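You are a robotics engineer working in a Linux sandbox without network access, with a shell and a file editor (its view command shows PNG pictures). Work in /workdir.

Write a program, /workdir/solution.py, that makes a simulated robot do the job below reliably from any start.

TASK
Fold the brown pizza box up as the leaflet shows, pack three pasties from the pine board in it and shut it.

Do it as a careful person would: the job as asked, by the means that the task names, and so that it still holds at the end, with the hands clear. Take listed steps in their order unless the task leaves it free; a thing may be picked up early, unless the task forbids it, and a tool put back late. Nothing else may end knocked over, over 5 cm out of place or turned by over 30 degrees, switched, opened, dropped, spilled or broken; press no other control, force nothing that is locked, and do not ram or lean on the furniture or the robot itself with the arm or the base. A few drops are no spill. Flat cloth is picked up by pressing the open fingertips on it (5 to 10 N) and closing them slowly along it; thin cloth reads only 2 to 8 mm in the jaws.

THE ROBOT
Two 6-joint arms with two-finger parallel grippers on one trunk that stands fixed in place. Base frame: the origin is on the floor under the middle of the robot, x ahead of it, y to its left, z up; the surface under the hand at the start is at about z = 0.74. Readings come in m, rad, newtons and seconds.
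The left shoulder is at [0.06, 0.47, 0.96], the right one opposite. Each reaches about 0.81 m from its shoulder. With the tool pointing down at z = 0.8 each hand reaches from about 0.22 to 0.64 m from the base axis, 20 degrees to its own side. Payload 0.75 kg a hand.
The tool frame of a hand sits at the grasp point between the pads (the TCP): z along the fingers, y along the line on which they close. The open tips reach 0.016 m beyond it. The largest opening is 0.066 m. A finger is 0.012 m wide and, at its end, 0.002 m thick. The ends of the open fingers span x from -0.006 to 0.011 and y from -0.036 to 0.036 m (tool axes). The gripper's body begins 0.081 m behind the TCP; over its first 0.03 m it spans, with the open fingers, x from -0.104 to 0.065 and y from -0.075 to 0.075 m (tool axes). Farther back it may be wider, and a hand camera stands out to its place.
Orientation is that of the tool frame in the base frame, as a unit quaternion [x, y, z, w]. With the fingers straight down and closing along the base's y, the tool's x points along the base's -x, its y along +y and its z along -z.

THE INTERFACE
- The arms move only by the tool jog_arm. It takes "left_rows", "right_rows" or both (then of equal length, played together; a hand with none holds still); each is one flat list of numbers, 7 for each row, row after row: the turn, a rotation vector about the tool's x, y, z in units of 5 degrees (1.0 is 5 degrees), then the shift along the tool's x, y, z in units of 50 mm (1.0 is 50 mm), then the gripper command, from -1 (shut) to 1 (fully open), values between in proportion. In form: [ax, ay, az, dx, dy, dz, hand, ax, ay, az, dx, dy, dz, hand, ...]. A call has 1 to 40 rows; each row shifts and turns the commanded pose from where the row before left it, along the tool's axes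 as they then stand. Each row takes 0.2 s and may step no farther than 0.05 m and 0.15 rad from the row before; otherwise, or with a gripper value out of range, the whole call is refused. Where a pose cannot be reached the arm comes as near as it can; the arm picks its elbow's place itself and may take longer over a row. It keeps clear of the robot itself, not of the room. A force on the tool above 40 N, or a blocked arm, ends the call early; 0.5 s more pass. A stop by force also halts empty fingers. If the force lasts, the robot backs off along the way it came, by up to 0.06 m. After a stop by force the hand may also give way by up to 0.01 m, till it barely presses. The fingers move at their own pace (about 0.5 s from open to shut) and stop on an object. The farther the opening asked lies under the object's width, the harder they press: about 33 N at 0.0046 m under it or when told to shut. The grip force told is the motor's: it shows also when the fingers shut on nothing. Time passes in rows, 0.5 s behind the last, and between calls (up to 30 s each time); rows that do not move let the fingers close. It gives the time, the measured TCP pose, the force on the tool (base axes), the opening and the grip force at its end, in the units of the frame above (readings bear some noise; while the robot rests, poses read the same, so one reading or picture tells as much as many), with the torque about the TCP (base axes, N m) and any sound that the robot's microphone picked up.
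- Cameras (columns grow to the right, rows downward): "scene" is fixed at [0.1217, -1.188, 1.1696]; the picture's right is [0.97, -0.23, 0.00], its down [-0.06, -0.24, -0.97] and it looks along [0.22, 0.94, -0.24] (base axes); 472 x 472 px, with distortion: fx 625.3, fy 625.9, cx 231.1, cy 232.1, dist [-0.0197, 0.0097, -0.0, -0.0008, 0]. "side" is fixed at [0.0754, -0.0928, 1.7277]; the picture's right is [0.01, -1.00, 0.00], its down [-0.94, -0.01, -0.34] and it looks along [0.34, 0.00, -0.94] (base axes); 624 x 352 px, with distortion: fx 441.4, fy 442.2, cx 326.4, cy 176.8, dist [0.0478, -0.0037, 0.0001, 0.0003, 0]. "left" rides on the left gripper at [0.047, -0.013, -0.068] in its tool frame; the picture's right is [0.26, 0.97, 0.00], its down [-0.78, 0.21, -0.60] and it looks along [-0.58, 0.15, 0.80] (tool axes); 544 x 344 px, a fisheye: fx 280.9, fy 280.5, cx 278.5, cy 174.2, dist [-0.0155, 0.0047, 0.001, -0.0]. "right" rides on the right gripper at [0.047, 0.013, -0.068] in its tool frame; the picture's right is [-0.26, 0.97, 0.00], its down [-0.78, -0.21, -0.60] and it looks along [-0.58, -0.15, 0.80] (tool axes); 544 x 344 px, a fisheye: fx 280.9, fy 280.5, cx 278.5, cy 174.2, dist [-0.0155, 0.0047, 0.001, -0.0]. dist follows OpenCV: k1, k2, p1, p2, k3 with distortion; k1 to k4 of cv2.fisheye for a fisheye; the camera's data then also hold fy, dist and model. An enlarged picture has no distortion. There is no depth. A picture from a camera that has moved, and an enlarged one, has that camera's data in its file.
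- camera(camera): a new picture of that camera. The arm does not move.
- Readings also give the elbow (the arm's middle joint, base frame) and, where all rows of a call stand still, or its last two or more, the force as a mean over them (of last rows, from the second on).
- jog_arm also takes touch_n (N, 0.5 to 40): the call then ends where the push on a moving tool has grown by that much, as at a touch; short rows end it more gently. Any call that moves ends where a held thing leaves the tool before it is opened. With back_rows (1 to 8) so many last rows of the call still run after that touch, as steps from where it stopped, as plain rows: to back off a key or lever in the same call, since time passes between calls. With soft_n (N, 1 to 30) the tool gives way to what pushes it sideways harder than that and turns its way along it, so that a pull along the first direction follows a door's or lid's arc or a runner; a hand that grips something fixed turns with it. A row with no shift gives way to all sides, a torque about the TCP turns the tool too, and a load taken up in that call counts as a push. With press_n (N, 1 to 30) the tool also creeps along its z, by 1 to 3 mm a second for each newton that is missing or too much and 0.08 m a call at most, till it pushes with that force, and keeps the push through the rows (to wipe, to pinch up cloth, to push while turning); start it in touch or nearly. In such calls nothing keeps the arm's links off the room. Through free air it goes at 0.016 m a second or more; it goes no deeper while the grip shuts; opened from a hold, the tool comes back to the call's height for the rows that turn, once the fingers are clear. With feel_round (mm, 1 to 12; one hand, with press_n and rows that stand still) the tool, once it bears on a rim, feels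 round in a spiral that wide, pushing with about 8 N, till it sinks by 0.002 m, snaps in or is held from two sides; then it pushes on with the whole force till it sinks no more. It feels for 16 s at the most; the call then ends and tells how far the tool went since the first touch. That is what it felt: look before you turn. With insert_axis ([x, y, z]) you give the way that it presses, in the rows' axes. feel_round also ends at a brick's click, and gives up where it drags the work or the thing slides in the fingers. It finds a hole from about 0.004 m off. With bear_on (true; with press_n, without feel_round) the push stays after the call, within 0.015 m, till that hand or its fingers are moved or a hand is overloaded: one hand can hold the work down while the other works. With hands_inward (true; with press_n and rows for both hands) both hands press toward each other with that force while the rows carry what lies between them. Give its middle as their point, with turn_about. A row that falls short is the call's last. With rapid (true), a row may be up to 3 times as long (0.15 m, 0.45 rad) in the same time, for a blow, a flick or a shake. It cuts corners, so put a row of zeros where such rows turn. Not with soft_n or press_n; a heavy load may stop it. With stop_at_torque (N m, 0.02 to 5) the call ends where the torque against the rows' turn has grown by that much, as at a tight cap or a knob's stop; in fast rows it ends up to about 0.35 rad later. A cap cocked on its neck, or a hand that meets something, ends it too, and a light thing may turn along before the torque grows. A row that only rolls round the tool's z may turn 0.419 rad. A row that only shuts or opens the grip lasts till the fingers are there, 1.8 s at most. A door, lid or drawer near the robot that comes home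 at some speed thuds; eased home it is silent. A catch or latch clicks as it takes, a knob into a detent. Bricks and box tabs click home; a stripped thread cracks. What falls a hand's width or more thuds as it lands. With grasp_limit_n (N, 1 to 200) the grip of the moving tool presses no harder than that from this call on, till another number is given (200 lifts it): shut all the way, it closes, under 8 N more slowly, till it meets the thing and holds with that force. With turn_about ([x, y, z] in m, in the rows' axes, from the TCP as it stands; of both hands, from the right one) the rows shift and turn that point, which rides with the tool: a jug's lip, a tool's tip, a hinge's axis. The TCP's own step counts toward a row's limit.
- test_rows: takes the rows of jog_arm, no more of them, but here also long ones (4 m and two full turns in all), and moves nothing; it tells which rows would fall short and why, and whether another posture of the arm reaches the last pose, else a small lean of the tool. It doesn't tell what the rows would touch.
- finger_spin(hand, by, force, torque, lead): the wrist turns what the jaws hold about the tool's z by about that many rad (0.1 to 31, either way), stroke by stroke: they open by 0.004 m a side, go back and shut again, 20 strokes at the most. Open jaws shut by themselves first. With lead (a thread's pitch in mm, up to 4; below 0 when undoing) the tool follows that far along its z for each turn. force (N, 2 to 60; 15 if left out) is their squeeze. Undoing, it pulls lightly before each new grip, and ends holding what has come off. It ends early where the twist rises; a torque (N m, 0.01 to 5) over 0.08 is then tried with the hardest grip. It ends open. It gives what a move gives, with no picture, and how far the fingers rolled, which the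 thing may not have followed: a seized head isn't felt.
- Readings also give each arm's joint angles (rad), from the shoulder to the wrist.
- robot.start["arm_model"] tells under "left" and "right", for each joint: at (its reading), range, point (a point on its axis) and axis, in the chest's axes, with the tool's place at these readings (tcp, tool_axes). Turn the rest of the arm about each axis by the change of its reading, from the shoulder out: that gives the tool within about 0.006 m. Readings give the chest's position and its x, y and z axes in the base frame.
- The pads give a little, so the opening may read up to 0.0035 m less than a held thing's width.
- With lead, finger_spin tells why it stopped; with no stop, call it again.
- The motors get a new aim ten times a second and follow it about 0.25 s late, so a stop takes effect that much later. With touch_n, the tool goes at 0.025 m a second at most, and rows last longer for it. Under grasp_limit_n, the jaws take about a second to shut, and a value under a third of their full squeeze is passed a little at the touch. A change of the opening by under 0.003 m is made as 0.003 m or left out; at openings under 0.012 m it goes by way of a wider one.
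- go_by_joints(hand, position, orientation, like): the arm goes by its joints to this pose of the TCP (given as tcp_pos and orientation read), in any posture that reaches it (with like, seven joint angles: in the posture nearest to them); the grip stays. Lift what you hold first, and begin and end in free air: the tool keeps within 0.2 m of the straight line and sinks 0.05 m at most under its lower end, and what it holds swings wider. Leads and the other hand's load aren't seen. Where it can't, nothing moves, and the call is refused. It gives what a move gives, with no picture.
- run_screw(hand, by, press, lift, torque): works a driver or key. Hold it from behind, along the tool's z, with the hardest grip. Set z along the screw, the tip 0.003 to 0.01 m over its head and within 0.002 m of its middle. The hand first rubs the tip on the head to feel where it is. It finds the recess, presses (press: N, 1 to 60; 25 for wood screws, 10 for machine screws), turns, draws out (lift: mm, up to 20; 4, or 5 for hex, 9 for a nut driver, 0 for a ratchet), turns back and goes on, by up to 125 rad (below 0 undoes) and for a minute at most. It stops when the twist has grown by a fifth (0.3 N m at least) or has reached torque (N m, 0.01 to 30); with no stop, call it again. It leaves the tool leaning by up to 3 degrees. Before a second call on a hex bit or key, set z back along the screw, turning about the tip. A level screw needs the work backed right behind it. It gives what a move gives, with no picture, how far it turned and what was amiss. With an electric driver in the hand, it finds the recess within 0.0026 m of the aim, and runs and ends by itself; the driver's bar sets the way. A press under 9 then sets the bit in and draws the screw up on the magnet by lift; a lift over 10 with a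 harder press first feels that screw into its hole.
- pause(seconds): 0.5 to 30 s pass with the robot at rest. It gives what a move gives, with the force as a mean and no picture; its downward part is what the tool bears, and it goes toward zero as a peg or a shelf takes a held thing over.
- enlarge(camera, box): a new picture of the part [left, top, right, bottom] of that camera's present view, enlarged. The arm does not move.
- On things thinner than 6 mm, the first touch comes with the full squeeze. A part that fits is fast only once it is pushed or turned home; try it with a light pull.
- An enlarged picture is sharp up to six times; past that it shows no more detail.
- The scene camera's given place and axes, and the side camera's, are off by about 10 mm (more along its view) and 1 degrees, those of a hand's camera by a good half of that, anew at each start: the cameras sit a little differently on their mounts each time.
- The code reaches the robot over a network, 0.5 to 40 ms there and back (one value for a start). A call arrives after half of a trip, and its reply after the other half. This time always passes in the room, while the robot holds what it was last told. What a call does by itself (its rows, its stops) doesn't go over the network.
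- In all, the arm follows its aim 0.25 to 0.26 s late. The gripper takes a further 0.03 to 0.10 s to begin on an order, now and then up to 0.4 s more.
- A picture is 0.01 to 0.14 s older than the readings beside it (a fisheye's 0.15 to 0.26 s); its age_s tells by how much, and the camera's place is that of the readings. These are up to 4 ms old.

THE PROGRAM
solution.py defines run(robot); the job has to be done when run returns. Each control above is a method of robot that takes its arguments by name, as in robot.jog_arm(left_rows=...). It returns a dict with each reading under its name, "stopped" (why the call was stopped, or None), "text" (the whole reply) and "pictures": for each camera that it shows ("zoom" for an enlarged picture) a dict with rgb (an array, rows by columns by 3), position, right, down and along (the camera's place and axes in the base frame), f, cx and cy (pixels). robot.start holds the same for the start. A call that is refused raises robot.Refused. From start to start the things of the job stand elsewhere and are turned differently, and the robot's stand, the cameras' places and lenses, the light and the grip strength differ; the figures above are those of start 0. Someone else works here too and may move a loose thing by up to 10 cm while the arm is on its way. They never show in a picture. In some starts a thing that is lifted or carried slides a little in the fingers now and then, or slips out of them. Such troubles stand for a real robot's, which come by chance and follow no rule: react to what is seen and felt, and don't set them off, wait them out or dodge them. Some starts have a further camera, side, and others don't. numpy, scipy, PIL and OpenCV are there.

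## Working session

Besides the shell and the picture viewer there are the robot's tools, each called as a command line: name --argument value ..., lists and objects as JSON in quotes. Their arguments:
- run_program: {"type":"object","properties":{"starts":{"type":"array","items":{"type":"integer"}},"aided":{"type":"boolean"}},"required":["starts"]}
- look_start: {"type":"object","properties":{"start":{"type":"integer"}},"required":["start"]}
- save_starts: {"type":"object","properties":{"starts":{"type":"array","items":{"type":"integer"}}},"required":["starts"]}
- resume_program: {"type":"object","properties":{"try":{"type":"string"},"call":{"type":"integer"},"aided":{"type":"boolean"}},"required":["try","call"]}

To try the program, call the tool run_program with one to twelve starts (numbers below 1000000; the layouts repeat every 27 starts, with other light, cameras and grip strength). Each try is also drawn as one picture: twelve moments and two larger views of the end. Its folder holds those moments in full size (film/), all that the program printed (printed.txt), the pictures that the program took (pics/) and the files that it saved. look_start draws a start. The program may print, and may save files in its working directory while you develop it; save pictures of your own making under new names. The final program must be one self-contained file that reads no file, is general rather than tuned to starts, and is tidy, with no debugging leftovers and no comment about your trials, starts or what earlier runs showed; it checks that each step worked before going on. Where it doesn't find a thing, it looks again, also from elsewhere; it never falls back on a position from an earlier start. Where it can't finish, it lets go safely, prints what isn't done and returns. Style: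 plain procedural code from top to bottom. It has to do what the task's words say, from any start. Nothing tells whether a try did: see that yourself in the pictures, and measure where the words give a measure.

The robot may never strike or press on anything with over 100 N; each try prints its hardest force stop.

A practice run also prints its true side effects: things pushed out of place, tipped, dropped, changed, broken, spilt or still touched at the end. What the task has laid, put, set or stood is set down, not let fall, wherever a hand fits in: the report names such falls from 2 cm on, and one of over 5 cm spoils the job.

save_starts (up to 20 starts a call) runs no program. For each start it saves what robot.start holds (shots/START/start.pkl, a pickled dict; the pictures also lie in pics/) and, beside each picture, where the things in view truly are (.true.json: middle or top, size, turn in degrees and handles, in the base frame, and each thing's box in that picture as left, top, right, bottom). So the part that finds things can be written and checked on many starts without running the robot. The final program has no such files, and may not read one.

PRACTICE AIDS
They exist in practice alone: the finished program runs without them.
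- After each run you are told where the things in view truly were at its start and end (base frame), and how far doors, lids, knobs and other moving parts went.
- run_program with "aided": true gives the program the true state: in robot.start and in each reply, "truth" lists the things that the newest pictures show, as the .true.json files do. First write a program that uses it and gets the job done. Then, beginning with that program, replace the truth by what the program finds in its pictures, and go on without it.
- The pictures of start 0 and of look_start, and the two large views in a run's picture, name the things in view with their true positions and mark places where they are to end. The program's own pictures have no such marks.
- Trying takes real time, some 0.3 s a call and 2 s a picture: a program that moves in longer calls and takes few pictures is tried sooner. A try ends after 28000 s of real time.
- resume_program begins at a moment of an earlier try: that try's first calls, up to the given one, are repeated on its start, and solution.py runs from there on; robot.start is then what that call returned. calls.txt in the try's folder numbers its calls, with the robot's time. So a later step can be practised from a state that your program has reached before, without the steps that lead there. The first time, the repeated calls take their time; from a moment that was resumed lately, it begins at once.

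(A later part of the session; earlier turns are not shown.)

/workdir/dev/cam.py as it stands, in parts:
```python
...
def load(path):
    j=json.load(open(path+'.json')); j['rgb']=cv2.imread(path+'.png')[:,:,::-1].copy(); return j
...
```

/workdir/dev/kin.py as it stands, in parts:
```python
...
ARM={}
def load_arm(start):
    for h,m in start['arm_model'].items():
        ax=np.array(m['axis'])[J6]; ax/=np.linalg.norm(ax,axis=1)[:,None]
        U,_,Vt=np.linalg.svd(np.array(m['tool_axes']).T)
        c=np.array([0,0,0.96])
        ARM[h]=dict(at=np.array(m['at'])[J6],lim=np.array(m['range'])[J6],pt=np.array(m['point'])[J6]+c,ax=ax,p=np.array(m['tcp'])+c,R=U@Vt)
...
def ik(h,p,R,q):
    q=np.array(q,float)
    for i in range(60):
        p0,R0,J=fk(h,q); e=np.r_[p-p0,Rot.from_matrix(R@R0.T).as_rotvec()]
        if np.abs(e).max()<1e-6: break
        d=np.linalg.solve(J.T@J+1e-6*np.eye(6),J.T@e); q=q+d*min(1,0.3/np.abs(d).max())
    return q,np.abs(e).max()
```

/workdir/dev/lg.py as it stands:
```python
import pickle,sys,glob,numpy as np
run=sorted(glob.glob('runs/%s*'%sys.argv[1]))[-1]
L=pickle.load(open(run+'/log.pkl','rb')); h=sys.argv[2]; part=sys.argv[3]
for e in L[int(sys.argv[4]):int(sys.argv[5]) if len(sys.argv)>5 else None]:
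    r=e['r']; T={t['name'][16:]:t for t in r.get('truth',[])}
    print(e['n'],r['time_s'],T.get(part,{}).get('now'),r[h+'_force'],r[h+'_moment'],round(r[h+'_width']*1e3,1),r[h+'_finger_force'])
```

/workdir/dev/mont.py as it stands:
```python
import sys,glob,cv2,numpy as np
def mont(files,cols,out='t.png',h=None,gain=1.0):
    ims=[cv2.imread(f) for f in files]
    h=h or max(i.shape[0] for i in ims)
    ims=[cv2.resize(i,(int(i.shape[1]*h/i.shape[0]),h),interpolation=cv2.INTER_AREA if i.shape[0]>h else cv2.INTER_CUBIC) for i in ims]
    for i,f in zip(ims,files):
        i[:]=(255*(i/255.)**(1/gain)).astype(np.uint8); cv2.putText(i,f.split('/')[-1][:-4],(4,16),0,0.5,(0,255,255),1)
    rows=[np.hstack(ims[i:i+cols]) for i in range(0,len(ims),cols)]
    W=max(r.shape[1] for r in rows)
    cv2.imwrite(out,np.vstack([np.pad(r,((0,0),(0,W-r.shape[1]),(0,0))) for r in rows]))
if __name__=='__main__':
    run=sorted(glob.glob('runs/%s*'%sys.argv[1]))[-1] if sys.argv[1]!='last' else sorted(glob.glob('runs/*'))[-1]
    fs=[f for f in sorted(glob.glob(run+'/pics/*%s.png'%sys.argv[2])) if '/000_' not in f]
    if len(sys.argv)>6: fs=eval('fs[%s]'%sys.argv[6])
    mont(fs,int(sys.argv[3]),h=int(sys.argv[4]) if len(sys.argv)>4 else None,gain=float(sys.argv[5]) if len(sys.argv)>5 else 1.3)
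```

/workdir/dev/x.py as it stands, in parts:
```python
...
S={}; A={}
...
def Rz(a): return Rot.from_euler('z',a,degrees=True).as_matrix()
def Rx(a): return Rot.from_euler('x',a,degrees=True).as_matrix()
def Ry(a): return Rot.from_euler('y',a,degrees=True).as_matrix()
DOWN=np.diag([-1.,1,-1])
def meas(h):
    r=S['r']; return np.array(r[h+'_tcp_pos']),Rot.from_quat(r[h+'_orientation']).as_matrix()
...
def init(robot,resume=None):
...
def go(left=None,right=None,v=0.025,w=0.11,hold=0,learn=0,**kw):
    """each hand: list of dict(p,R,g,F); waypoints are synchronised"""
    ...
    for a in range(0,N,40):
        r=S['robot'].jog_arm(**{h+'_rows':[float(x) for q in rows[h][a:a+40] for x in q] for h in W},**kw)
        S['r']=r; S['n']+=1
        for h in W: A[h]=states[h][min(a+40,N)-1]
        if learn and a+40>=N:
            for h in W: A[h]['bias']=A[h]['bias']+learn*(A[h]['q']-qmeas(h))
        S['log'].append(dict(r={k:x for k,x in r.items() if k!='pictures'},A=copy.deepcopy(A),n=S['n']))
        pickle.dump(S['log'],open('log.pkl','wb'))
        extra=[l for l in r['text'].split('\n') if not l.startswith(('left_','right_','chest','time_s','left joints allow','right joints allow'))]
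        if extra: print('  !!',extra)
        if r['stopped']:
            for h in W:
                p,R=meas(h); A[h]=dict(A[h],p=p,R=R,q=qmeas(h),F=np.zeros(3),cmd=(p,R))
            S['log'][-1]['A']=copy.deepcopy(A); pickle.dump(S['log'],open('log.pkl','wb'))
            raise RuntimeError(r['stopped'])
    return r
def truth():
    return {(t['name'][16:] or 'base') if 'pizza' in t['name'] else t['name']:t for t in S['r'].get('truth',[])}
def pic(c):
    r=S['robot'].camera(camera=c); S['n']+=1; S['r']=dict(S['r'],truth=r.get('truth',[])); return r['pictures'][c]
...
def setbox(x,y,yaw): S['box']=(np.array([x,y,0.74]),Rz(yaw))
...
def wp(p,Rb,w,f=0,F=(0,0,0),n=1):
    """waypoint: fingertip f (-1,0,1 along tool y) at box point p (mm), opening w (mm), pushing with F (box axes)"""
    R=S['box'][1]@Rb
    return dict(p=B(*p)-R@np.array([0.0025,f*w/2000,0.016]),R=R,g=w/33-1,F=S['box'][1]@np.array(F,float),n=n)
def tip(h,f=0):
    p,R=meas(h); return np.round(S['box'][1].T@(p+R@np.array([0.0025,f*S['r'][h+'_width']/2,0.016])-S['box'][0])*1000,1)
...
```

resume_program --try "021_start8" --call 24 --aided true

```text
start 8: the program crashed; ended at 52 s after 19 calls; force stops 1, the hardest at 40 N; side effects: none; picture: runs/022_start8/film.png
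truly, at the start (base frame, m): brown pizza box middle [0.404, 0.031, 0.741], turned 1.0 degrees; pasty middle [0.43, -0.31, 0.764], turned -107.0 degrees; brown pizza box inside top [0.404, 0.033, 0.743], turned 1.0 degrees; pasty middle [0.508, -0.326, 0.764], turned -99.0 degrees; pasty middle [0.352, -0.294, 0.764], turned -96.0 degrees; brown pizza box left side middle [0.289, 0.029, 0.741], turned to 0.0 degrees (shut 90.0, open 0.0); brown pizza box left front ear middle [0.291, -0.093, 0.741], turned to -0.0 degrees (shut 90.0, open 0.0); brown pizza box left back ear middle [0.287, 0.149, 0.741], turned to 0.0 degrees (shut 90.0, open 0.0); pine board middle [0.43, -0.31, 0.746], turned -102.0 degrees; brown pizza box front wall middle [0.406, -0.09, 0.741], turned to -0.0 degrees (shut 90.0, open 0.0); brown pizza box back wall middle [0.402, 0.152, 0.741], turned to -0.0 degrees (shut 90.0, open 0.0); brown pizza box wall top middle [0.407, -0.117, 0.741], turned to -0.0 degrees (shut 90.0, open 0.0); brown pizza box inner wall middle [0.407, -0.144, 0.741], turned to 0.0 degrees (shut 90.0, open 0.0); brown pizza box right side middle [0.52, 0.033, 0.741], turned to 0.0 degrees (shut 90.0, open 0.0); brown pizza box left lid wing middle [0.294, 0.269, 0.741], turned to 0.0 degrees (shut 90.0, open 0.0); brown pizza box right front ear middle [0.522, -0.089, 0.741], turned to -0.0 degrees (shut 90.0, open 0.0)
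truly, at the end (base frame, m): brown pizza box middle [0.464, 0.047, 0.741], turned -3.0 degrees; pasty middle [0.43, -0.31, 0.764], turned -107.0 degrees; brown pizza box inside top [0.464, 0.049, 0.743], turned -3.0 degrees; pasty middle [0.508, -0.326, 0.764], turned -99.0 degrees; pasty middle [0.352, -0.294, 0.764], turned -96.0 degrees; brown pizza box left side middle [0.35, 0.053, 0.749], turned to 19.1 degrees (shut 90.0, open 0.0); brown pizza box left front ear middle [0.344, -0.069, 0.749], turned to -0.0 degrees (shut 90.0, open 0.0); brown pizza box front wall middle [0.458, -0.073, 0.742], turned to 0.7 degrees (shut 90.0, open 0.0); brown pizza box wall top middle [0.456, -0.101, 0.742], turned to 0.0 degrees (shut 90.0, open 0.0); brown pizza box inner wall middle [0.455, -0.128, 0.742], turned to 0.0 degrees (shut 90.0, open 0.0); brown pizza box left back ear middle [0.356, 0.173, 0.75], turned to 0.8 degrees (shut 90.0, open 0.0); brown pizza box back wall middle [0.47, 0.168, 0.742], turned to 0.1 degrees (shut 90.0, open 0.0); brown pizza box right side middle [0.579, 0.041, 0.741], turned to -0.0 degrees (shut 90.0, open 0.0); brown pizza box right front ear middle [0.573, -0.081, 0.742], turned to 0.1 degrees (shut 90.0, open 0.0); brown pizza box left lid wing middle [0.37, 0.292, 0.742], turned to 0.2 degrees (shut 90.0, open 0.0); brown pizza box right back ear middle [0.585, 0.161, 0.742], turned to 0.8 degrees (shut 90.0, open 0.0)
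truly, parts that move: brown pizza box left side turns from 90 (shut) to 0 (open) degrees: 0 at the start, 0 to 48.2 on the way, 19.1 at the end; brown pizza box left front ear turns from 90 (shut) to 0 (open) degrees: -0 at the start, -0 to 0.2 on the way, -0 at the end; brown pizza box left back ear turns from 90 (shut) to 0 (open) degrees: 0 at the start, 0 to 1.3 on the way, 0.8 at the end; brown pizza box front wall turns from 90 (shut) to 0 (open) degrees: -0 at the start, -0.2 to 0.7 on the way, 0.7 at the end; brown pizza box back wall turns from 90 (shut) to 0 (open) degrees: -0 at the start, -0 to 1.1 on the way, 0.1 at the end; brown pizza box wall top turns from 90 (shut) to 0 (open) degrees: -0 at the start, -0.1 to -0 on the way, 0 at the end; brown pizza box inner wall turns from 90 (shut) to 0 (open) degrees: 0 at the start, 0 to 0 on the way, 0 at the end; brown pizza box right side turns from 90 (shut) to 0 (open) degrees: 0 at the start, 0 to 0 on the way, -0 at the end
29 down 5.9 w65.9 f0.0 [-5 -6 22] -0.6 [-79.3 -47.6   3.7] 16 1
30 sq 4.9 w44.3 f15.3 [-5 -4 20] -0.43 [-82.4 -46.9   4.2] 14 0
31 12 16.3 w44.3 f15.3 [-10 -11  24] -0.65 [-81.8 -46.1   5.8] 14 0
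32 24 27.6 w44.3 f15.1 [-9 -8 24] -0.69 [-81.  -45.5   7.5] 14 0
33 36 38.4 w44.3 f14.3 [-10  -9  26] -0.58 [-79.8 -45.3   8.6] 14 1
34 open 13.7 w65.1 f0.0 [-6 -7  8] -0.02 [-72.1 -41.2   8. ] 19 4
38 down 13.7 w65.9 f0.0 [-3 -6 26] 0.77 [-79.5 -48.6   3.6] 19 4
39 sq 13.7 w55.1 f12.0 [-10 -11  24] -0.61 [-83.6 -47.6   3.5] 16 5
40 12 26.4 w53.2 f9.2 [-8 -8 20] -0.62 [-84.9 -45.9   5. ] 16 5
41 24 38.4 w47.3 f6.3 [-6 -9 34] -0.7 [-88.9 -44.7   6.5] 17 5
42 36 48.2 w44.0 f12.3 [-13 -10  25] -0.46 [-89.  -42.7   7.9] 20 5
  !! ['stops so far: 1, the hardest at 40 N', 'stopped in row 2 (right hand): the force on the tool passed its limit at 40 N (the readings are from after the stop); the commanded pose is now the measured one']
Traceback (most recent call last):
  File "solution.py", line 28, in run
    go(right=[dict(F=np.zeros(3),g=min(66,W()+30)/33-1)],hold=2); st('open')
    ~~^^^^^^^^^^^^^^^^^^^^^^^^^^^^^^^^^^^^^^^^^^^^^^^^^^^^^^^^^^
  File "<string>", line 78, in go
RuntimeError: stopped in row 2 (right hand): the force on the tool passed its limit at 40 N (the readings are from after the stop); the commanded pose is now the measured one
```

```bash
cd /workdir; tail -1 runs/022_start8/calls.txt; cat > solution.py <<'E'
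exec(open('/workdir/dev/x.py').read())
def run(robot):
    init(robot,('022_start8',43)); setbox(0.464,0.047,-3)
    def ang(): return truth()['left side']['now']
    def W(): return S['r']['right_width']*1000
    def st(tag):
        c=truth()['base']['centre']
        print(S['n'],tag,ang(),f"w{W():.1f}",np.round(S['r']['right_force']).astype(int),S['r']['right_moment'][1],tip('right',1),round(c[0]*1e3-464),round(c[1]*1e3-47),truth()['base']['tilt'])
    R0=Rx(28)@Rz(90)@DOWN
    def T(t): return Ry(t)@R0      # t>0: hand leans inward
    v=-60
    def on(a,r,off=0):
        c,s=np.cos(np.radians(a)),np.sin(np.radians(a)); return (-86.5-r*c-off*s,v,2+r*s-off*c)
    pic('side')
    RL=Rx(-20)@Rz(-90)@DOWN
    go(right=[dict(p=A['right']['p']+[0,0,0.06],g=1)],left=[wp((-40,120,120),RL,0)])
    go(right=[wp((-150,v,40),T(-40),66,1)],left=[wp((-40,80,20),RL,0)],learn=1)
    go(right=[wp((-145,v,6),T(-40),66,1)],left=[wp((-40,80,4),RL,0),wp((-40,80,4),RL,0,F=(0,0,-18),n=3)],v=0.01); st('down')
    go(right=[wp((-122,v,6),T(-40),66,1)],v=0.01); st('under')
    go(right=[wp(on(30,33,2),T(-40),66,1),wp(on(50,30,2),T(-40),66,1,F=(3,0,4))],v=0.01); st('up')
    go(right=[wp(on(50,25,2),T(-40),20,1,F=(3,0,4)),wp(on(50,20,2),T(-40),2,1,F=(0,0,0))],v=0.01,hold=3,grasp_limit_n=20); st('grip'); pic('right')
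    cur=50
    for top,back in ((70,50),(90,50),(110,60),(130,70),(145,80)):
        for a in list(range(cur+10,top,10))+[top]:
            go(right=[wp(on(a,20),T(a-90),0,0)],w=0.08)
            if a>top-15: st(a)
        go(right=[wp(on(top,24),T(top-90),10,0)]+[wp(on(a,24),T(a-90),10,0) for a in range(top-10,back-1,-10)]+[wp(on(back,30),T(back-90),66,0)],w=0.1,hold=2); st('  rest')
        go(right=[wp(on(back,20),T(back-90),0,0)],hold=3); cur=back
E
```

```text
43 52.0 s jog_arm
```

resume_program --try "022_start8" --call 43 --aided true

```text
start 8: the program crashed; ended at 116 s after 41 calls; force stops 1, the hardest at 40 N; side effects: oven box is still touched; oven box left side is still touched; picture: runs/023_start8/film.png
truly, at the start (base frame, m): brown pizza box middle [0.404, 0.031, 0.741], turned 1.0 degrees; pasty middle [0.43, -0.31, 0.764], turned -107.0 degrees; brown pizza box inside top [0.404, 0.033, 0.743], turned 1.0 degrees; pasty middle [0.508, -0.326, 0.764], turned -99.0 degrees; pasty middle [0.352, -0.294, 0.764], turned -96.0 degrees; brown pizza box left side middle [0.289, 0.029, 0.741], turned to 0.0 degrees (shut 90.0, open 0.0); brown pizza box left front ear middle [0.291, -0.093, 0.741], turned to -0.0 degrees (shut 90.0, open 0.0); brown pizza box left back ear middle [0.287, 0.149, 0.741], turned to 0.0 degrees (shut 90.0, open 0.0); pine board middle [0.43, -0.31, 0.746], turned -102.0 degrees; brown pizza box front wall middle [0.406, -0.09, 0.741], turned to -0.0 degrees (shut 90.0, open 0.0); brown pizza box back wall middle [0.402, 0.152, 0.741], turned to -0.0 degrees (shut 90.0, open 0.0); brown pizza box wall top middle [0.407, -0.117, 0.741], turned to -0.0 degrees (shut 90.0, open 0.0);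 brown pizza box inner wall middle [0.407, -0.144, 0.741], turned to 0.0 degrees (shut 90.0, open 0.0); brown pizza box right side middle [0.52, 0.033, 0.741], turned to 0.0 degrees (shut 90.0, open 0.0); brown pizza box left lid wing middle [0.294, 0.269, 0.741], turned to 0.0 degrees (shut 90.0, open 0.0); brown pizza box right front ear middle [0.522, -0.089, 0.741], turned to -0.0 degrees (shut 90.0, open 0.0)
truly, at the end (base frame, m): brown pizza box middle [0.469, 0.048, 0.741], turned -1.0 degrees; pasty middle [0.43, -0.31, 0.764], turned -107.0 degrees; brown pizza box inside top [0.469, 0.05, 0.743], turned -1.0 degrees; pasty middle [0.508, -0.326, 0.764], turned -99.0 degrees; pasty middle [0.352, -0.294, 0.764], turned -96.0 degrees; brown pizza box left back ear middle [0.394, 0.171, 0.762], turned to 0.7 degrees (shut 90.0, open 0.0); brown pizza box left side middle [0.391, 0.05, 0.762], turned to 122.0 degrees (shut 90.0, open 0.0); brown pizza box back wall middle [0.472, 0.169, 0.742], turned to 0.3 degrees (shut 90.0, open 0.0); brown pizza box left front ear middle [0.388, -0.072, 0.762], turned to -0.0 degrees (shut 90.0, open 0.0); brown pizza box front wall middle [0.466, -0.072, 0.742], turned to 0.4 degrees (shut 90.0, open 0.0); brown pizza box wall top middle [0.466, -0.1, 0.742], turned to 0.0 degrees (shut 90.0, open 0.0); brown pizza box inner wall middle [0.465, -0.127, 0.742], turned to 0.0 degrees (shut 90.0, open 0.0); brown pizza box lid middle [0.475, 0.285, 0.742], turned to -0.3 degrees (shut 90.0, open 0.0); brown pizza box right back ear middle [0.588, 0.166, 0.742], turned to 0.8 degrees (shut 90.0, open 0.0); brown pizza box left lid wing middle [0.369, 0.291, 0.742], turned to 0.2 degrees (shut 90.0, open 0.0); brown pizza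 box right side middle [0.585, 0.046, 0.742], turned to 0.1 degrees (shut 90.0, open 0.0)
truly, parts that move: brown pizza box left side turns from 90 (shut) to 0 (open) degrees: 0 at the start, 0 to 122.7 on the way, 122 at the end; brown pizza box left front ear turns from 90 (shut) to 0 (open) degrees: -0 at the start, -0 to 0.1 on the way, -0 at the end; brown pizza box left back ear turns from 90 (shut) to 0 (open) degrees: 0 at the start, 0 to 1.3 on the way, 0.7 at the end; brown pizza box front wall turns from 90 (shut) to 0 (open) degrees: -0 at the start, -0.2 to 0.7 on the way, 0.4 at the end; brown pizza box back wall turns from 90 (shut) to 0 (open) degrees: -0 at the start, -0 to 1.1 on the way, 0.3 at the end; brown pizza box wall top turns from 90 (shut) to 0 (open) degrees: -0 at the start, -0.1 to -0 on the way, 0 at the end; brown pizza box inner wall turns from 90 (shut) to 0 (open) degrees: 0 at the start, 0 to 0 on the way, 0 at the end; brown pizza box right side turns from 90 (shut) to 0 (open) degrees: 0 at the start, 0 to 0.1 on the way, 0.1 at the end
-125.5  -59.9    6.1] 5 1 0
  !! ['stops so far: 1, the hardest at 40 N']
  !! ['stops so far: 1, the hardest at 40 N']
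  !! ['stops so far: 1, the hardest at 40 N']
  !! ['stops so far: 1, the hardest at 40 N']
58 80 74.2 w2.4 [-8 -9  6] -0.26 [-91.2 -57.5  25.1] 5 1 0
  !! ['stops so far: 1, the hardest at 40 N']
59 90 84.6 w2.4 [ -7 -10   7] -0.2 [-87.  -56.6  27.1] 5 1 0
  !! ['stops so far: 1, the hardest at 40 N']
60   rest 40.0 w65.1 [ 3  5 -3] 0.11 [-125.9  -59.9    6.3] 5 1 0
  !! ['stops so far: 1, the hardest at 40 N']
  !! ['stops so far: 1, the hardest at 40 N']
  !! ['stops so far: 1, the hardest at 40 N']
  !! ['stops so far: 1, the hardest at 40 N']
  !! ['stops so far: 1, the hardest at 40 N']
  !! ['stops so far: 1, the hardest at 40 N']
66 100 95.3 w2.2 [ -8 -10   7] -0.23 [-81.6 -57.1  28.2] 5 2 0
  !! ['stops so far: 1, the hardest at 40 N']
67 110 105.0 w2.2 [ -9 -10   5] -0.18 [-77.3 -56.2  28.7] 5 2 0
  !! ['stops so far: 1, the hardest at 40 N']
68   rest 50.6 w65.6 [ 3  6 -5] 0.03 [-129.5  -58.1   11.1] 6 2 0
  !! ['stops so far: 1, the hardest at 40 N']
  !! ['stops so far: 1, the hardest at 40 N']
  !! ['stops so far: 1, the hardest at 40 N']
  !! ['stops so far: 1, the hardest at 40 N']
  !! ['stops so far: 1, the hardest at 40 N']
  !! ['stops so far: 1, the hardest at 40 N']
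  !! ['stops so far: 1, the hardest at 40 N']
75 120 113.3 w2.4 [-7 -8  4] -0.26 [-74.1 -54.5  27.6] 6 2 0
  !! ['stops so far: 1, the hardest at 40 N']
76 130 122.7 w2.7 [-8 -7  5] -0.24 [-69.6 -54.2  26.7] 6 2 0
  !! ['stops so far: 1, the hardest at 40 N']
77   rest 62.1 w65.9 [ 5  7 -4] 0.08 [-128.   -57.8   19.7] 6 2 0
  !! ['stops so far: 1, the hardest at 40 N']
  !! ['stops so far: 1, the hardest at 40 N']
  !! ['stops so far: 1, the hardest at 40 N']
  !! ['stops so far: 1, the hardest at 40 N']
  !! ['stops so far: 1, the hardest at 40 N']
  !! ['stops so far: 1, the hardest at 40 N']
  !! ['stops so far: 1, the hardest at 40 N']
Traceback (most recent call last):
  File "solution.py", line 25, in run
    go(right=[wp(on(a,20),T(a-90),0,0)],w=0.08)
    ~~^^^^^^^^^^^^^^^^^^^^^^^^^^^^^^^^^^^^^^^^^
  File "<string>", line 50, in go
ValueError: right cannot reach [399.8 -15.  766.1] [ 0.7  1.3  0.7  0.9  1.5 -0.9] 8.357548542115012e-10
```

```bash
cd /workdir; sed -i "s/'left joints allow','right joints allow'/'left joints allow','right joints allow','stops so far'/" dev/x.py; grep -v '!!' runs/023_start8/printed.txt | head -20; python3 dev/lg.py 023 right "left side" -30 | cut -c1-90
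```

```text
47 down 19.1 w65.6 [-2 -6  5] 0.2 [-144.3  -60.9    6.3] 2 -1 0
48 under 19.1 w65.6 [-3 -3  3] -0.1 [-125.1  -58.4    6.3] 2 -1 0
49 up 41.9 w65.9 [-5  1 -6] -0.08 [-106.   -60.6   24.1] 2 -1 0
50 grip 32.2 w6.7 [0 0 7] -0.35 [-103.   -59.1   15.2] 5 1 0
52 60 50.8 w3.2 [-3 -6  3] -0.36 [-95.  -59.7  22.4] 5 1 0
53 70 62.2 w2.7 [ -8 -12   6] -0.2 [-94.6 -59.9  23.1] 5 1 0
54   rest 27.8 w65.6 [ 4  5 -5] -0.07 [-125.5  -59.9    6.1] 5 1 0
58 80 74.2 w2.4 [-8 -9  6] -0.26 [-91.2 -57.5  25.1] 5 1 0
59 90 84.6 w2.4 [ -7 -10   7] -0.2 [-87.  -56.6  27.1] 5 1 0
60   rest 40.0 w65.1 [ 3  5 -3] 0.11 [-125.9  -59.9    6.3] 5 1 0
66 100 95.3 w2.2 [ -8 -10   7] -0.23 [-81.6 -57.1  28.2] 5 2 0
67 110 105.0 w2.2 [ -9 -10   5] -0.18 [-77.3 -56.2  28.7] 5 2 0
68   rest 50.6 w65.6 [ 3  6 -5] 0.03 [-129.5  -58.1   11.1] 6 2 0
75 120 113.3 w2.4 [-7 -8  4] -0.26 [-74.1 -54.5  27.6] 6 2 0
76 130 122.7 w2.7 [-8 -7  5] -0.24 [-69.6 -54.2  26.7] 6 2 0
77   rest 62.1 w65.9 [ 5  7 -4] 0.08 [-128.   -57.8   19.7] 6 2 0
Traceback (most recent call last):
55 73.0 33.1 [-2.3, -5.8, 3.8] [-0.02, 0.06, 0.02] 7.6 4.2
56 74.7 54.8 [1.0, -0.1, -3.2] [-0.03, -0.29, -0.11] 2.4 19.7
57 75.9 61.3 [-4.7, -9.3, 6.0] [-0.02, -0.2, -0.08] 2.7 20.6
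58 77.1 74.2 [-7.7, -9.2, 5.9] [-0.12, -0.26, -0.16] 2.4 19.7
59 78.3 84.6 [-7.3, -9.6, 6.6] [-0.12, -0.2, -0.14] 2.4 19.4
60 81.5 40.0 [3.4, 4.9, -2.8] [0.04, 0.11, 0.01] 65.1 0.1
61 82.9 40.0 [-1.4, -3.0, 3.1] [0.03, 0.05, 0.0] 26.5 0.1
62 84.2 57.0 [-1.9, -5.2, 0.9] [-0.2, -0.11, -0.23] 1.9 31.7
63 85.3 65.1 [-4.2, -7.2, -0.1] [0.13, -0.11, -0.04] 2.4 20.1
64 86.5 75.2 [-7.8, -10.9, 6.9] [-0.07, -0.19, -0.08] 2.2 20.2
65 87.7 85.2 [-7.7, -11.8, 8.7] [-0.19, -0.18, -0.11] 2.2 19.8
66 88.8 95.3 [-8.1, -10.3, 6.9] [-0.2, -0.23, -0.13] 2.2 19.2
67 90.0 105.0 [-8.9, -10.5, 5.1] [-0.24, -0.18, -0.09] 2.2 19.9
68 93.5 50.6 [3.2, 6.5, -4.8] [0.01, 0.03, -0.08] 65.6 0.0
69 94.9 50.6 [-3.2, -4.2, 3.3] [-0.01, -0.04, -0.01] 30.0 0.0
70 96.3 66.0 [0.4, -1.4, -1.7] [0.28, -0.14, -0.02] 1.9 32.5
71 97.5 75.1 [-4.1, -4.4, 0.1] [0.23, -0.21, -0.05] 2.2 20.3
72 98.8 84.5 [-5.8, -6.5, 0.9] [0.19, -0.19, -0.1] 2.4 19.9
73 100.0 94.1 [-6.4, -6.4, 2.8] [-0.23, -0.26, -0.11] 2.4 20.1
74 101.4 103.6 [-6.7, -7.8, 3.0] [0.06, -0.29, -0.15] 2.4 20.3
75 102.5 113.3 [-6.7, -7.6, 3.9] [-0.29, -0.26, -0.08] 2.4 21.0
76 103.7 122.7 [-8.3, -7.2, 4.7] [-0.27, -0.24, -0.11] 2.7 20.9
77 107.5 62.1 [5.0, 6.8, -3.7] [-0.01, 0.08, -0.04] 65.9 0.0
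78 108.8 62.1 [-2.5, -5.1, 2.2] [0.11, -0.07, 0.04] 30.0 0.0
79 110.0 74.9 [-4.1, -5.0, 2.0] [0.0, -0.16, -0.11] 2.4 18.4
80 111.1 84.9 [-4.8, -3.5, 1.4] [-0.14, -0.21, -0.12] 2.4 18.8
81 112.3 94.9 [-5.1, -5.6, 2.0] [0.04, -0.21, -0.18] 2.2 19.1
82 113.4 103.8 [-5.8, -5.9, 2.7] [-0.11, -0.26, -0.17] 2.4 18.9
83 114.6 113.7 [-6.0, -7.7, 4.2] [-0.25, -0.28, -0.12] 2.4 19.3
84 115.7 122.0 [-7.9, -7.4, 3.0] [-0.18, -0.32, -0.15] 2.7 19.6
```

View /workdir/runs/023_start8/film.png

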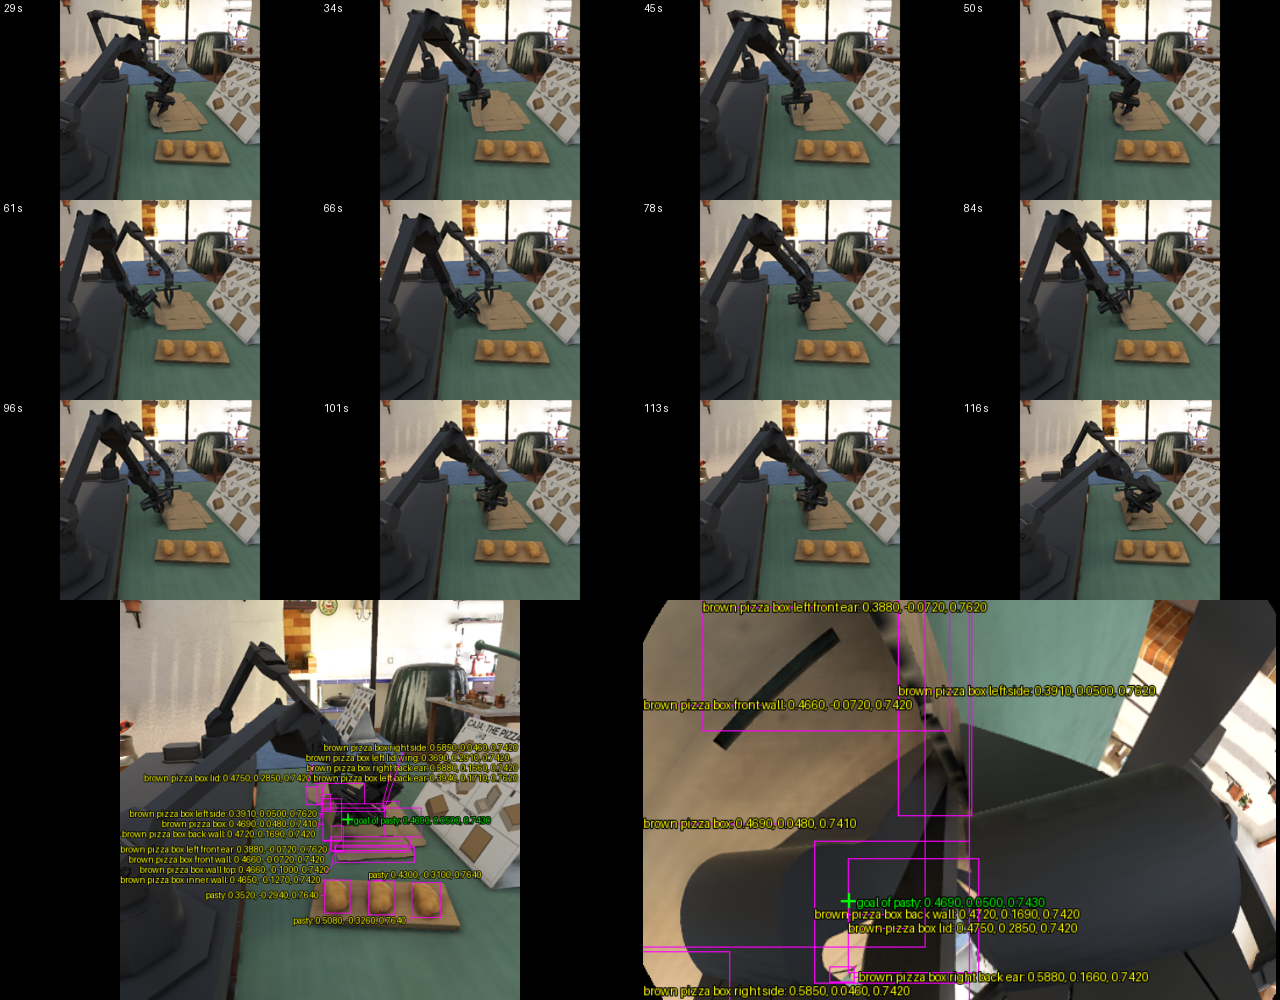

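```bash
cd /workdir; cat > solution.py <<'E'
exec(open('/workdir/dev/x.py').read())
def run(robot):
    init(robot,('023_start8',77)); setbox(0.470,0.049,-1)
    def ang(): return truth()['left side']['now']
    def st(tag):
        c=truth()['base']['centre']
        print(S['n'],tag,ang(),np.round(S['r']['right_force']).astype(int),S['r']['right_moment'][1],tip('right',1),np.round((A['right']['cmd'][0]-meas('right')[0])*1e3),round(c[0]*1e3-470),round(c[1]*1e3-49),truth()['base']['tilt'])
    R0=Rx(22)@Rz(90)@DOWN
    def T(t): return Ry(t)@R0      # t>0: hand leans inward
    v=-60
    def on(a,r,F,off=1.5):
        c,s=np.cos(np.radians(a)),np.sin(np.radians(a)); return wp((-87.5-r*c-off*s,v,2+r*s-off*c),T(-20),66,1,F=(F*s,0,F*c))
    pic('side')
    RL=Rx(-25)@Rz(-90)@DOWN
    go(left=[dict(F=np.zeros(3)),wp((-40,80,15),RL,0),wp((0,80,15),RL,0),wp((0,80,4),RL,0),wp((0,80,4),RL,0,F=(0,0,-18),n=3)],v=0.01)
    go(right=[on(55,32,0)],v=0.01); st('start')
    for a in range(70,181,10):
        go(right=[on(a,32,min(8,(a-55)*0.11))],v=0.006); st(a)
    go(right=[on(178,32,18)]); st('press'); pic('right')
    S['r']=robot.pause(seconds=3); S['n']+=1; st('held')
    go(right=[on(a,32,min(6,(a-85)*0.08)) for a in range(170,79,-10)]+[on(70,32,0)],v=0.008); st('rest')
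    S['r']=robot.pause(seconds=25); S['n']+=1; st('later')
E
```

```text
(no output)
```

resume_program --try "023_start8" --call 77 --aided true

```text
start 8: the program ran to its end; ended at 154 s after 20 calls; force stops 1, the hardest at 40 N; side effects: oven box is still touched; picture: runs/024_start8/film.png
truly, at the start (base frame, m): brown pizza box middle [0.404, 0.031, 0.741], turned 1.0 degrees; pasty middle [0.43, -0.31, 0.764], turned -107.0 degrees; brown pizza box inside top [0.404, 0.033, 0.743], turned 1.0 degrees; pasty middle [0.508, -0.326, 0.764], turned -99.0 degrees; pasty middle [0.352, -0.294, 0.764], turned -96.0 degrees; brown pizza box left side middle [0.289, 0.029, 0.741], turned to 0.0 degrees (shut 90.0, open 0.0); brown pizza box left front ear middle [0.291, -0.093, 0.741], turned to -0.0 degrees (shut 90.0, open 0.0); brown pizza box left back ear middle [0.287, 0.149, 0.741], turned to 0.0 degrees (shut 90.0, open 0.0); pine board middle [0.43, -0.31, 0.746], turned -102.0 degrees; brown pizza box front wall middle [0.406, -0.09, 0.741], turned to -0.0 degrees (shut 90.0, open 0.0); brown pizza box back wall middle [0.402, 0.152, 0.741], turned to -0.0 degrees (shut 90.0, open 0.0); brown pizza box wall top middle [0.407, -0.117, 0.741], turned to -0.0 degrees (shut 90.0, open 0.0); brown pizza box inner wall middle [0.407, -0.144, 0.741], turned to 0.0 degrees (shut 90.0, open 0.0); brown pizza box right side middle [0.52, 0.033, 0.741], turned to 0.0 degrees (shut 90.0, open 0.0); brown pizza box left lid wing middle [0.294, 0.269, 0.741], turned to 0.0 degrees (shut 90.0, open 0.0); brown pizza box right front ear middle [0.522, -0.089, 0.741], turned to -0.0 degrees (shut 90.0, open 0.0)
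truly, at the end (base frame, m): brown pizza box middle [0.473, 0.048, 0.741], turned -1.0 degrees; pasty middle [0.43, -0.31, 0.764], turned -107.0 degrees; brown pizza box inside top [0.473, 0.049, 0.743], turned -1.0 degrees; pasty middle [0.508, -0.326, 0.764], turned -99.0 degrees; pasty middle [0.352, -0.294, 0.764], turned -96.0 degrees; brown pizza box back wall middle [0.475, 0.168, 0.741], turned to 0.2 degrees (shut 90.0, open 0.0); brown pizza box left side middle [0.383, 0.049, 0.766], turned to 93.9 degrees (shut 90.0, open 0.0); brown pizza box left front ear middle [0.361, -0.066, 0.767], turned to -41.2 degrees (shut 90.0, open 0.0); brown pizza box left back ear middle [0.366, 0.162, 0.767], turned to -43.3 degrees (shut 90.0, open 0.0); brown pizza box front wall middle [0.47, -0.073, 0.742], turned to 0.2 degrees (shut 90.0, open 0.0); brown pizza box right back ear middle [0.59, 0.166, 0.742], turned to 0.8 degrees (shut 90.0, open 0.0); brown pizza box wall top middle [0.47, -0.101, 0.742], turned to 0.0 degrees (shut 90.0, open 0.0); brown pizza box right side middle [0.588, 0.045, 0.742], turned to 0.1 degrees (shut 90.0, open 0.0); brown pizza box lid middle [0.477, 0.284, 0.742], turned to -0.2 degrees (shut 90.0, open 0.0); brown pizza box inner wall middle [0.469, -0.128, 0.742], turned to 0.0 degrees (shut 90.0, open 0.0); brown pizza box left lid wing middle [0.371, 0.289, 0.742], turned to 0.2 degrees (shut 90.0, open 0.0)
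truly, parts that move: brown pizza box left side turns from 90 (shut) to 0 (open) degrees: 0 at the start, 0 to 161.1 on the way, 93.9 at the end; brown pizza box left front ear turns from 90 (shut) to 0 (open) degrees: -0 at the start, -74.8 to -0 on the way, -41.2 at the end; brown pizza box left back ear turns from 90 (shut) to 0 (open) degrees: 0 at the start, -78.6 to 0.8 on the way, -43.3 at the end; brown pizza box front wall turns from 90 (shut) to 0 (open) degrees: -0 at the start, -0 to 0.7 on the way, 0.2 at the end; brown pizza box back wall turns from 90 (shut) to 0 (open) degrees: -0 at the start, -0 to 0.4 on the way, 0.2 at the end; brown pizza box wall top turns from 90 (shut) to 0 (open) degrees: -0 at the start, -0 to -0 on the way, 0 at the end; brown pizza box inner wall turns from 90 (shut) to 0 (open) degrees: 0 at the start, 0 to 0 on the way, 0 at the end; brown pizza box right side turns from 90 (shut) to 0 (open) degrees: 0 at the start, 0 to 0.1 on the way, 0.1 at the end
80 start 62.0 [-4 -6  2] -0.04 [-107.7  -56.9   29.8] [ 1.  2. -2.] 1 -2 0
81 70 71.5 [-5 -5  1] -0.09 [-100.2  -56.8   34.2] [ 8. -2.  0.] 1 -2 0
82 80 84.0 [-6 -5  1] 0.05 [-93.3 -57.4  36.5] [12. -5.  1.] 1 -2 0
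83 90 94.7 [-7 -6  1] 0.13 [-86.7 -57.9  37.2] [16. -8.  0.] 1 -2 0
84 100 107.6 [-8 -5  1] 0.02 [-78.7 -58.9  36.9] [ 18. -11.  -0.] 2 -2 0
85 110 116.8 [-9 -4  2] 0.09 [-73.1 -59.1  35.1] [ 21. -15.  -1.] 2 -2 0
86 120 127.6 [-9 -4  4] 0.06 [-67.  -60.1  32.3] [ 21. -17.  -3.] 2 -2 0
87 130 135.5 [-11  -5   5] 0.15 [-62.4 -61.2  29.1] [ 20. -17.  -6.] 2 -2 0
88 140 140.6 [-11  -7  11] 0.27 [-60.3 -61.   26.8] [ 17. -15. -10.] 2 -2 0
89 150 145.3 [-13 -12  17] 0.63 [-58.2 -60.9  24.3] [ 12. -12. -14.] 2 -2 0
90 160 150.3 [-16 -17  23] 0.75 [-56.  -60.9  21.6] [  6.  -9. -18.] 2 -2 0
91 170 160.4 [-10 -12  21] 0.9 [-53.3 -60.9  16. ] [ -2.  -6. -20.] 2 -2 0
92 180 161.1 [-16 -21  29] 0.91 [-53.  -60.7  15.5] [ -8.  -2. -26.] 2 -2 0
93 press 160.8 [-1 -2 22] 0.61 [-52.9 -60.9  15.8] [-12. -11. -29.] 2 -1 0
95 held 160.7 [ 0 -2 21] 0.67 [-53.1 -60.8  15.9] [-11. -11. -29.] 2 -1 0
96 rest 94.0 [ 6  7 -3] 0.14 [-101.2  -56.2   33.2] [ 0.  2. 11.] 2 -1 0
97 later 93.9 [ 2  2 -3] 0.05 [-101.6  -56.2   37.2] [1. 2. 7.] 3 -1 0
```

```bash
cd /workdir; cat > dev/reach.py <<'E'
exec(open('/workdir/dev/x.py').read())
load_arm(pickle.load(open('/workdir/shots/8/start.pkl','rb')))
def ok(h,p,R,w=66,f=0):
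    s=1 if h=='left' else -1
    tcp=np.array(p)-R@np.array([0.0025,f*w/2000,0.016])
    wr=tcp-R[:,2]*0.23
    best=None
    for q6 in (-1.5,0,1.5):
        q0=np.array([np.arctan2(wr[1]-s*0.47,wr[0]-0.06)+s*np.pi/2,0.5,1.0,0,1.4,q6]); q0[0]=s*0.7
        q,e=ik(h,tcp,R,q0)
        if e<1e-4:
            q[5]=(q[5]+np.pi)%(2*np.pi)-np.pi
            m=np.minimum(q-ARM[h]['lim'][:,0],ARM[h]['lim'][:,1]-q)
            if best is None or m.min()>best[0]: best=(m.min(),q)
    return best
if __name__=='__main__':
    print(ARM['right']['lim'].T.round(2).tolist())
    for x in (0.48,0.505,0.53):
      for y in (-0.065,-0.11):
        for tilt in (10,20,30,40):
            o=f'{x} {y} t{tilt}: '
            for lean in (15,25,35,45):
                R=Ry(tilt)@Rx(lean)@Rz(90)@DOWN
                b=ok('right',(x,y,0.741),R,66,-1)
                o+=f"  l{lean} "+('  --  ' if b is None else f"{b[0]:.2f}/{b[1][1]:.2f},{b[1][2]:.2f}")
            print(o)
E
python3 dev/reach.py; python3 dev/mont.py 024 right 1 400 1.3
```

```text
[[-3.05, -1.82, 0.03, -3.05, -1.83, -3.05], [3.05, 1.22, 3.11, 3.05, 2.2, 3.05]]
0.48 -0.065 t10:   l15 0.26/0.96,1.06  l25 0.32/0.90,1.23  l35 0.35/0.88,1.36  l45 0.34/0.88,1.45
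0.48 -0.065 t20:   l15 0.12/1.10,0.79  l25 0.21/1.01,1.02  l35 0.26/0.96,1.18  l45 0.28/0.94,1.31
0.48 -0.065 t30:   l15   --    l25 0.06/1.16,0.74  l35 0.15/1.07,0.98  l45 0.19/1.03,1.15
0.48 -0.065 t40:   l15   --    l25   --    l35 -0.00/1.23,0.71  l45 0.09/1.13,0.97
0.48 -0.11 t10:   l15 0.36/0.87,1.25  l25 0.40/0.83,1.39  l35 0.41/0.81,1.49  l45 0.40/0.83,1.57
0.48 -0.11 t20:   l15 0.24/0.98,1.03  l25 0.30/0.92,1.20  l35 0.33/0.89,1.33  l45 0.33/0.89,1.44
0.48 -0.11 t30:   l15 0.08/1.14,0.74  l25 0.17/1.05,0.97  l35 0.23/0.99,1.15  l45 0.25/0.97,1.29
0.48 -0.11 t40:   l15   --    l25 -0.00/1.22,0.66  l35 0.10/1.12,0.93  l45 0.16/1.06,1.12
0.505 -0.065 t10:   l15 0.18/1.05,0.89  l25 0.25/0.97,1.08  l35 0.28/0.94,1.22  l45 0.29/0.93,1.33
0.505 -0.065 t20:   l15 -0.03/1.25,0.48  l25 0.12/1.10,0.82  l35 0.18/1.04,1.03  l45 0.21/1.01,1.17
0.505 -0.065 t30:   l15   --    l25 -0.15/1.37,0.31  l35 0.05/1.18,0.76  l45 0.11/1.11,0.98
0.505 -0.065 t40:   l15   --    l25   --    l35   --    l45 -0.02/1.24,0.74
0.505 -0.11 t10:   l15 0.29/0.94,1.11  l25 0.33/0.89,1.25  l35 0.35/0.87,1.37  l45 0.34/0.88,1.45
0.505 -0.11 t20:   l15 0.15/1.07,0.84  l25 0.22/1.00,1.04  l35 0.26/0.96,1.19  l45 0.27/0.95,1.30
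0.505 -0.11 t30:   l15 -0.13/1.35,0.31  l25 0.07/1.16,0.75  l35 0.14/1.08,0.97  l45 0.18/1.04,1.13
0.505 -0.11 t40:   l15   --    l25   --    l35 -0.02/1.24,0.68  l45 0.07/1.15,0.93
0.53 -0.065 t10:   l15 0.06/1.16,0.65  l25 0.16/1.06,0.91  l35 0.21/1.01,1.07  l45 0.22/1.00,1.19
0.53 -0.065 t20:   l15   --    l25 -0.02/1.25,0.53  l35 0.09/1.13,0.83  l45 0.13/1.09,1.00
0.53 -0.065 t30:   l15   --    l25   --    l35 -0.14/1.36,0.38  l45 0.01/1.21,0.76
0.53 -0.065 t40:   l15   --    l25   --    l35   --    l45 -0.26/1.48,0.25
0.53 -0.11 t10:   l15 0.20/1.02,0.94  l25 0.26/0.96,1.10  l35 0.29/0.94,1.23  l45 0.28/0.94,1.32
0.53 -0.11 t20:   l15 0.01/1.21,0.56  l25 0.13/1.10,0.84  l35 0.18/1.04,1.02  l45 0.20/1.02,1.15
0.53 -0.11 t30:   l15   --    l25 -0.15/1.37,0.31  l35 0.03/1.19,0.74  l45 0.10/1.12,0.95
0.53 -0.11 t40:   l15   --    l25   --    l35   --    l45 -0.05/1.27,0.68
```

View /workdir/runs/024_start8/film.png

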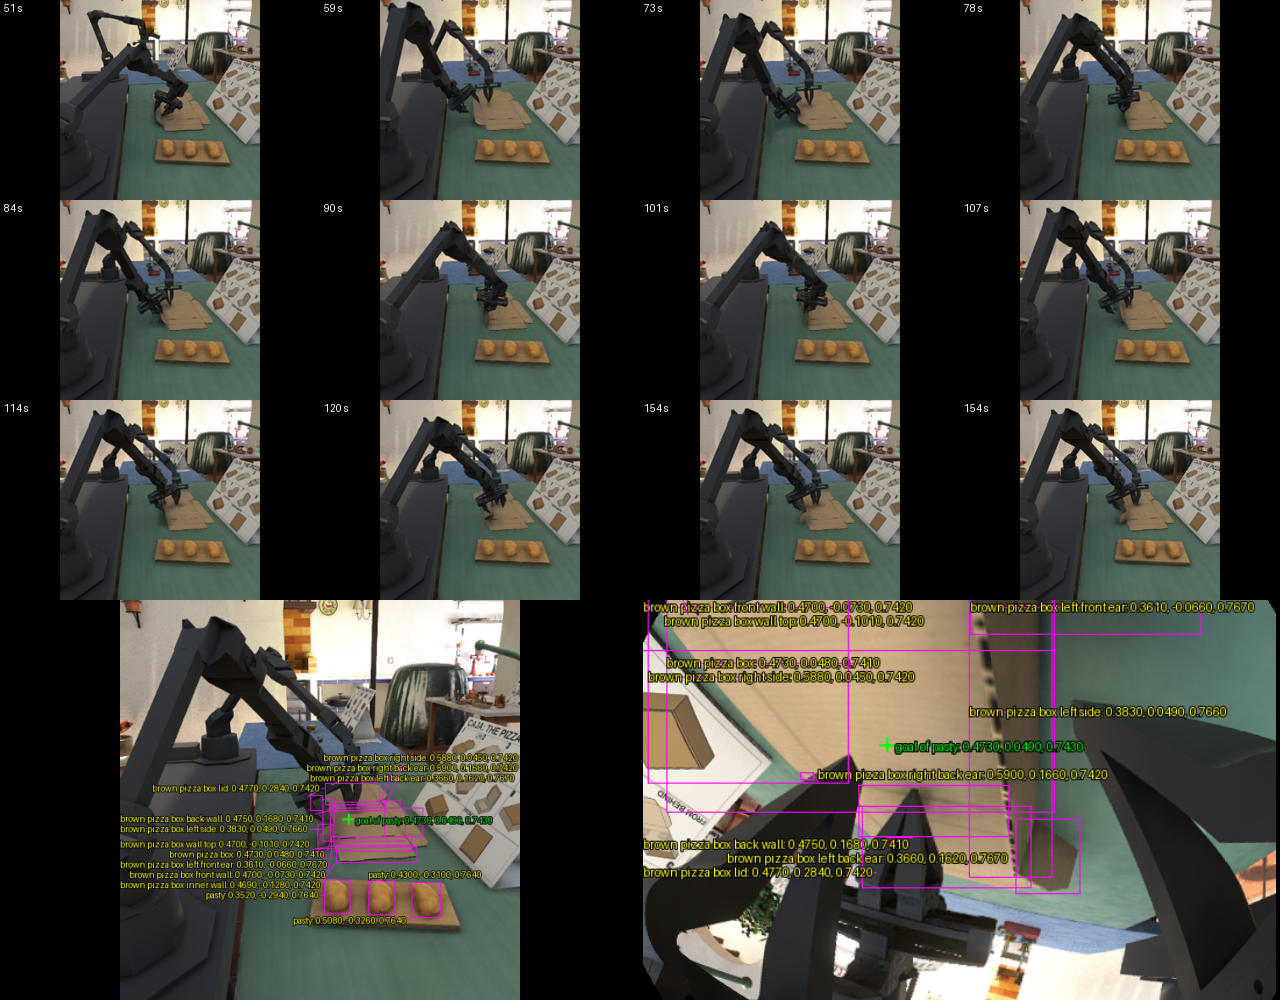

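```bash
cd /workdir; python3 - <<'E'
import sys,glob; sys.path.insert(0,'dev')
from mont import mont
fs=sorted(glob.glob('runs/022_start8/pics/*right.png'))[-1:]+sorted(glob.glob('runs/024_start8/pics/*right.png'))[-1:]+['shots/8/pics/'+f for f in ('000_left.png','000_right.png')]
import os
print(fs,os.listdir('shots/8/pics'))
mont([f for f in fs if os.path.exists(f)],2,h=480)
E
cat runs/024_start8/pics/$(ls runs/024_start8/pics | grep right.json | tail -1)
```

```text
['runs/022_start8/pics/046_right.png', 'runs/024_start8/pics/121_right.png', 'shots/8/pics/000_left.png', 'shots/8/pics/000_right.png'] ['000_scene.png', '000_left.json', '000_left.png', '000_side.true.json', '000_scene.json', '000_scene.true.json', '000_right.true.json', '000_right.png', '000_left.true.json', '000_side.json', '000_right.json', '000_side.png']
{"position": [0.414, -0.0845, 0.8199], "right": [-0.9401, 0.2489, -0.2328], "down": [-0.0848, 0.4905, 0.8673], "along": [0.3301, 0.8352, -0.4401], "f": 280.9, "cx": 278.5, "cy": 174.2, "fy": 280.5, "dist": [-0.0155, 0.0047, 0.001, -0.0], "model": "fisheye", "age_s": 0.231}
```

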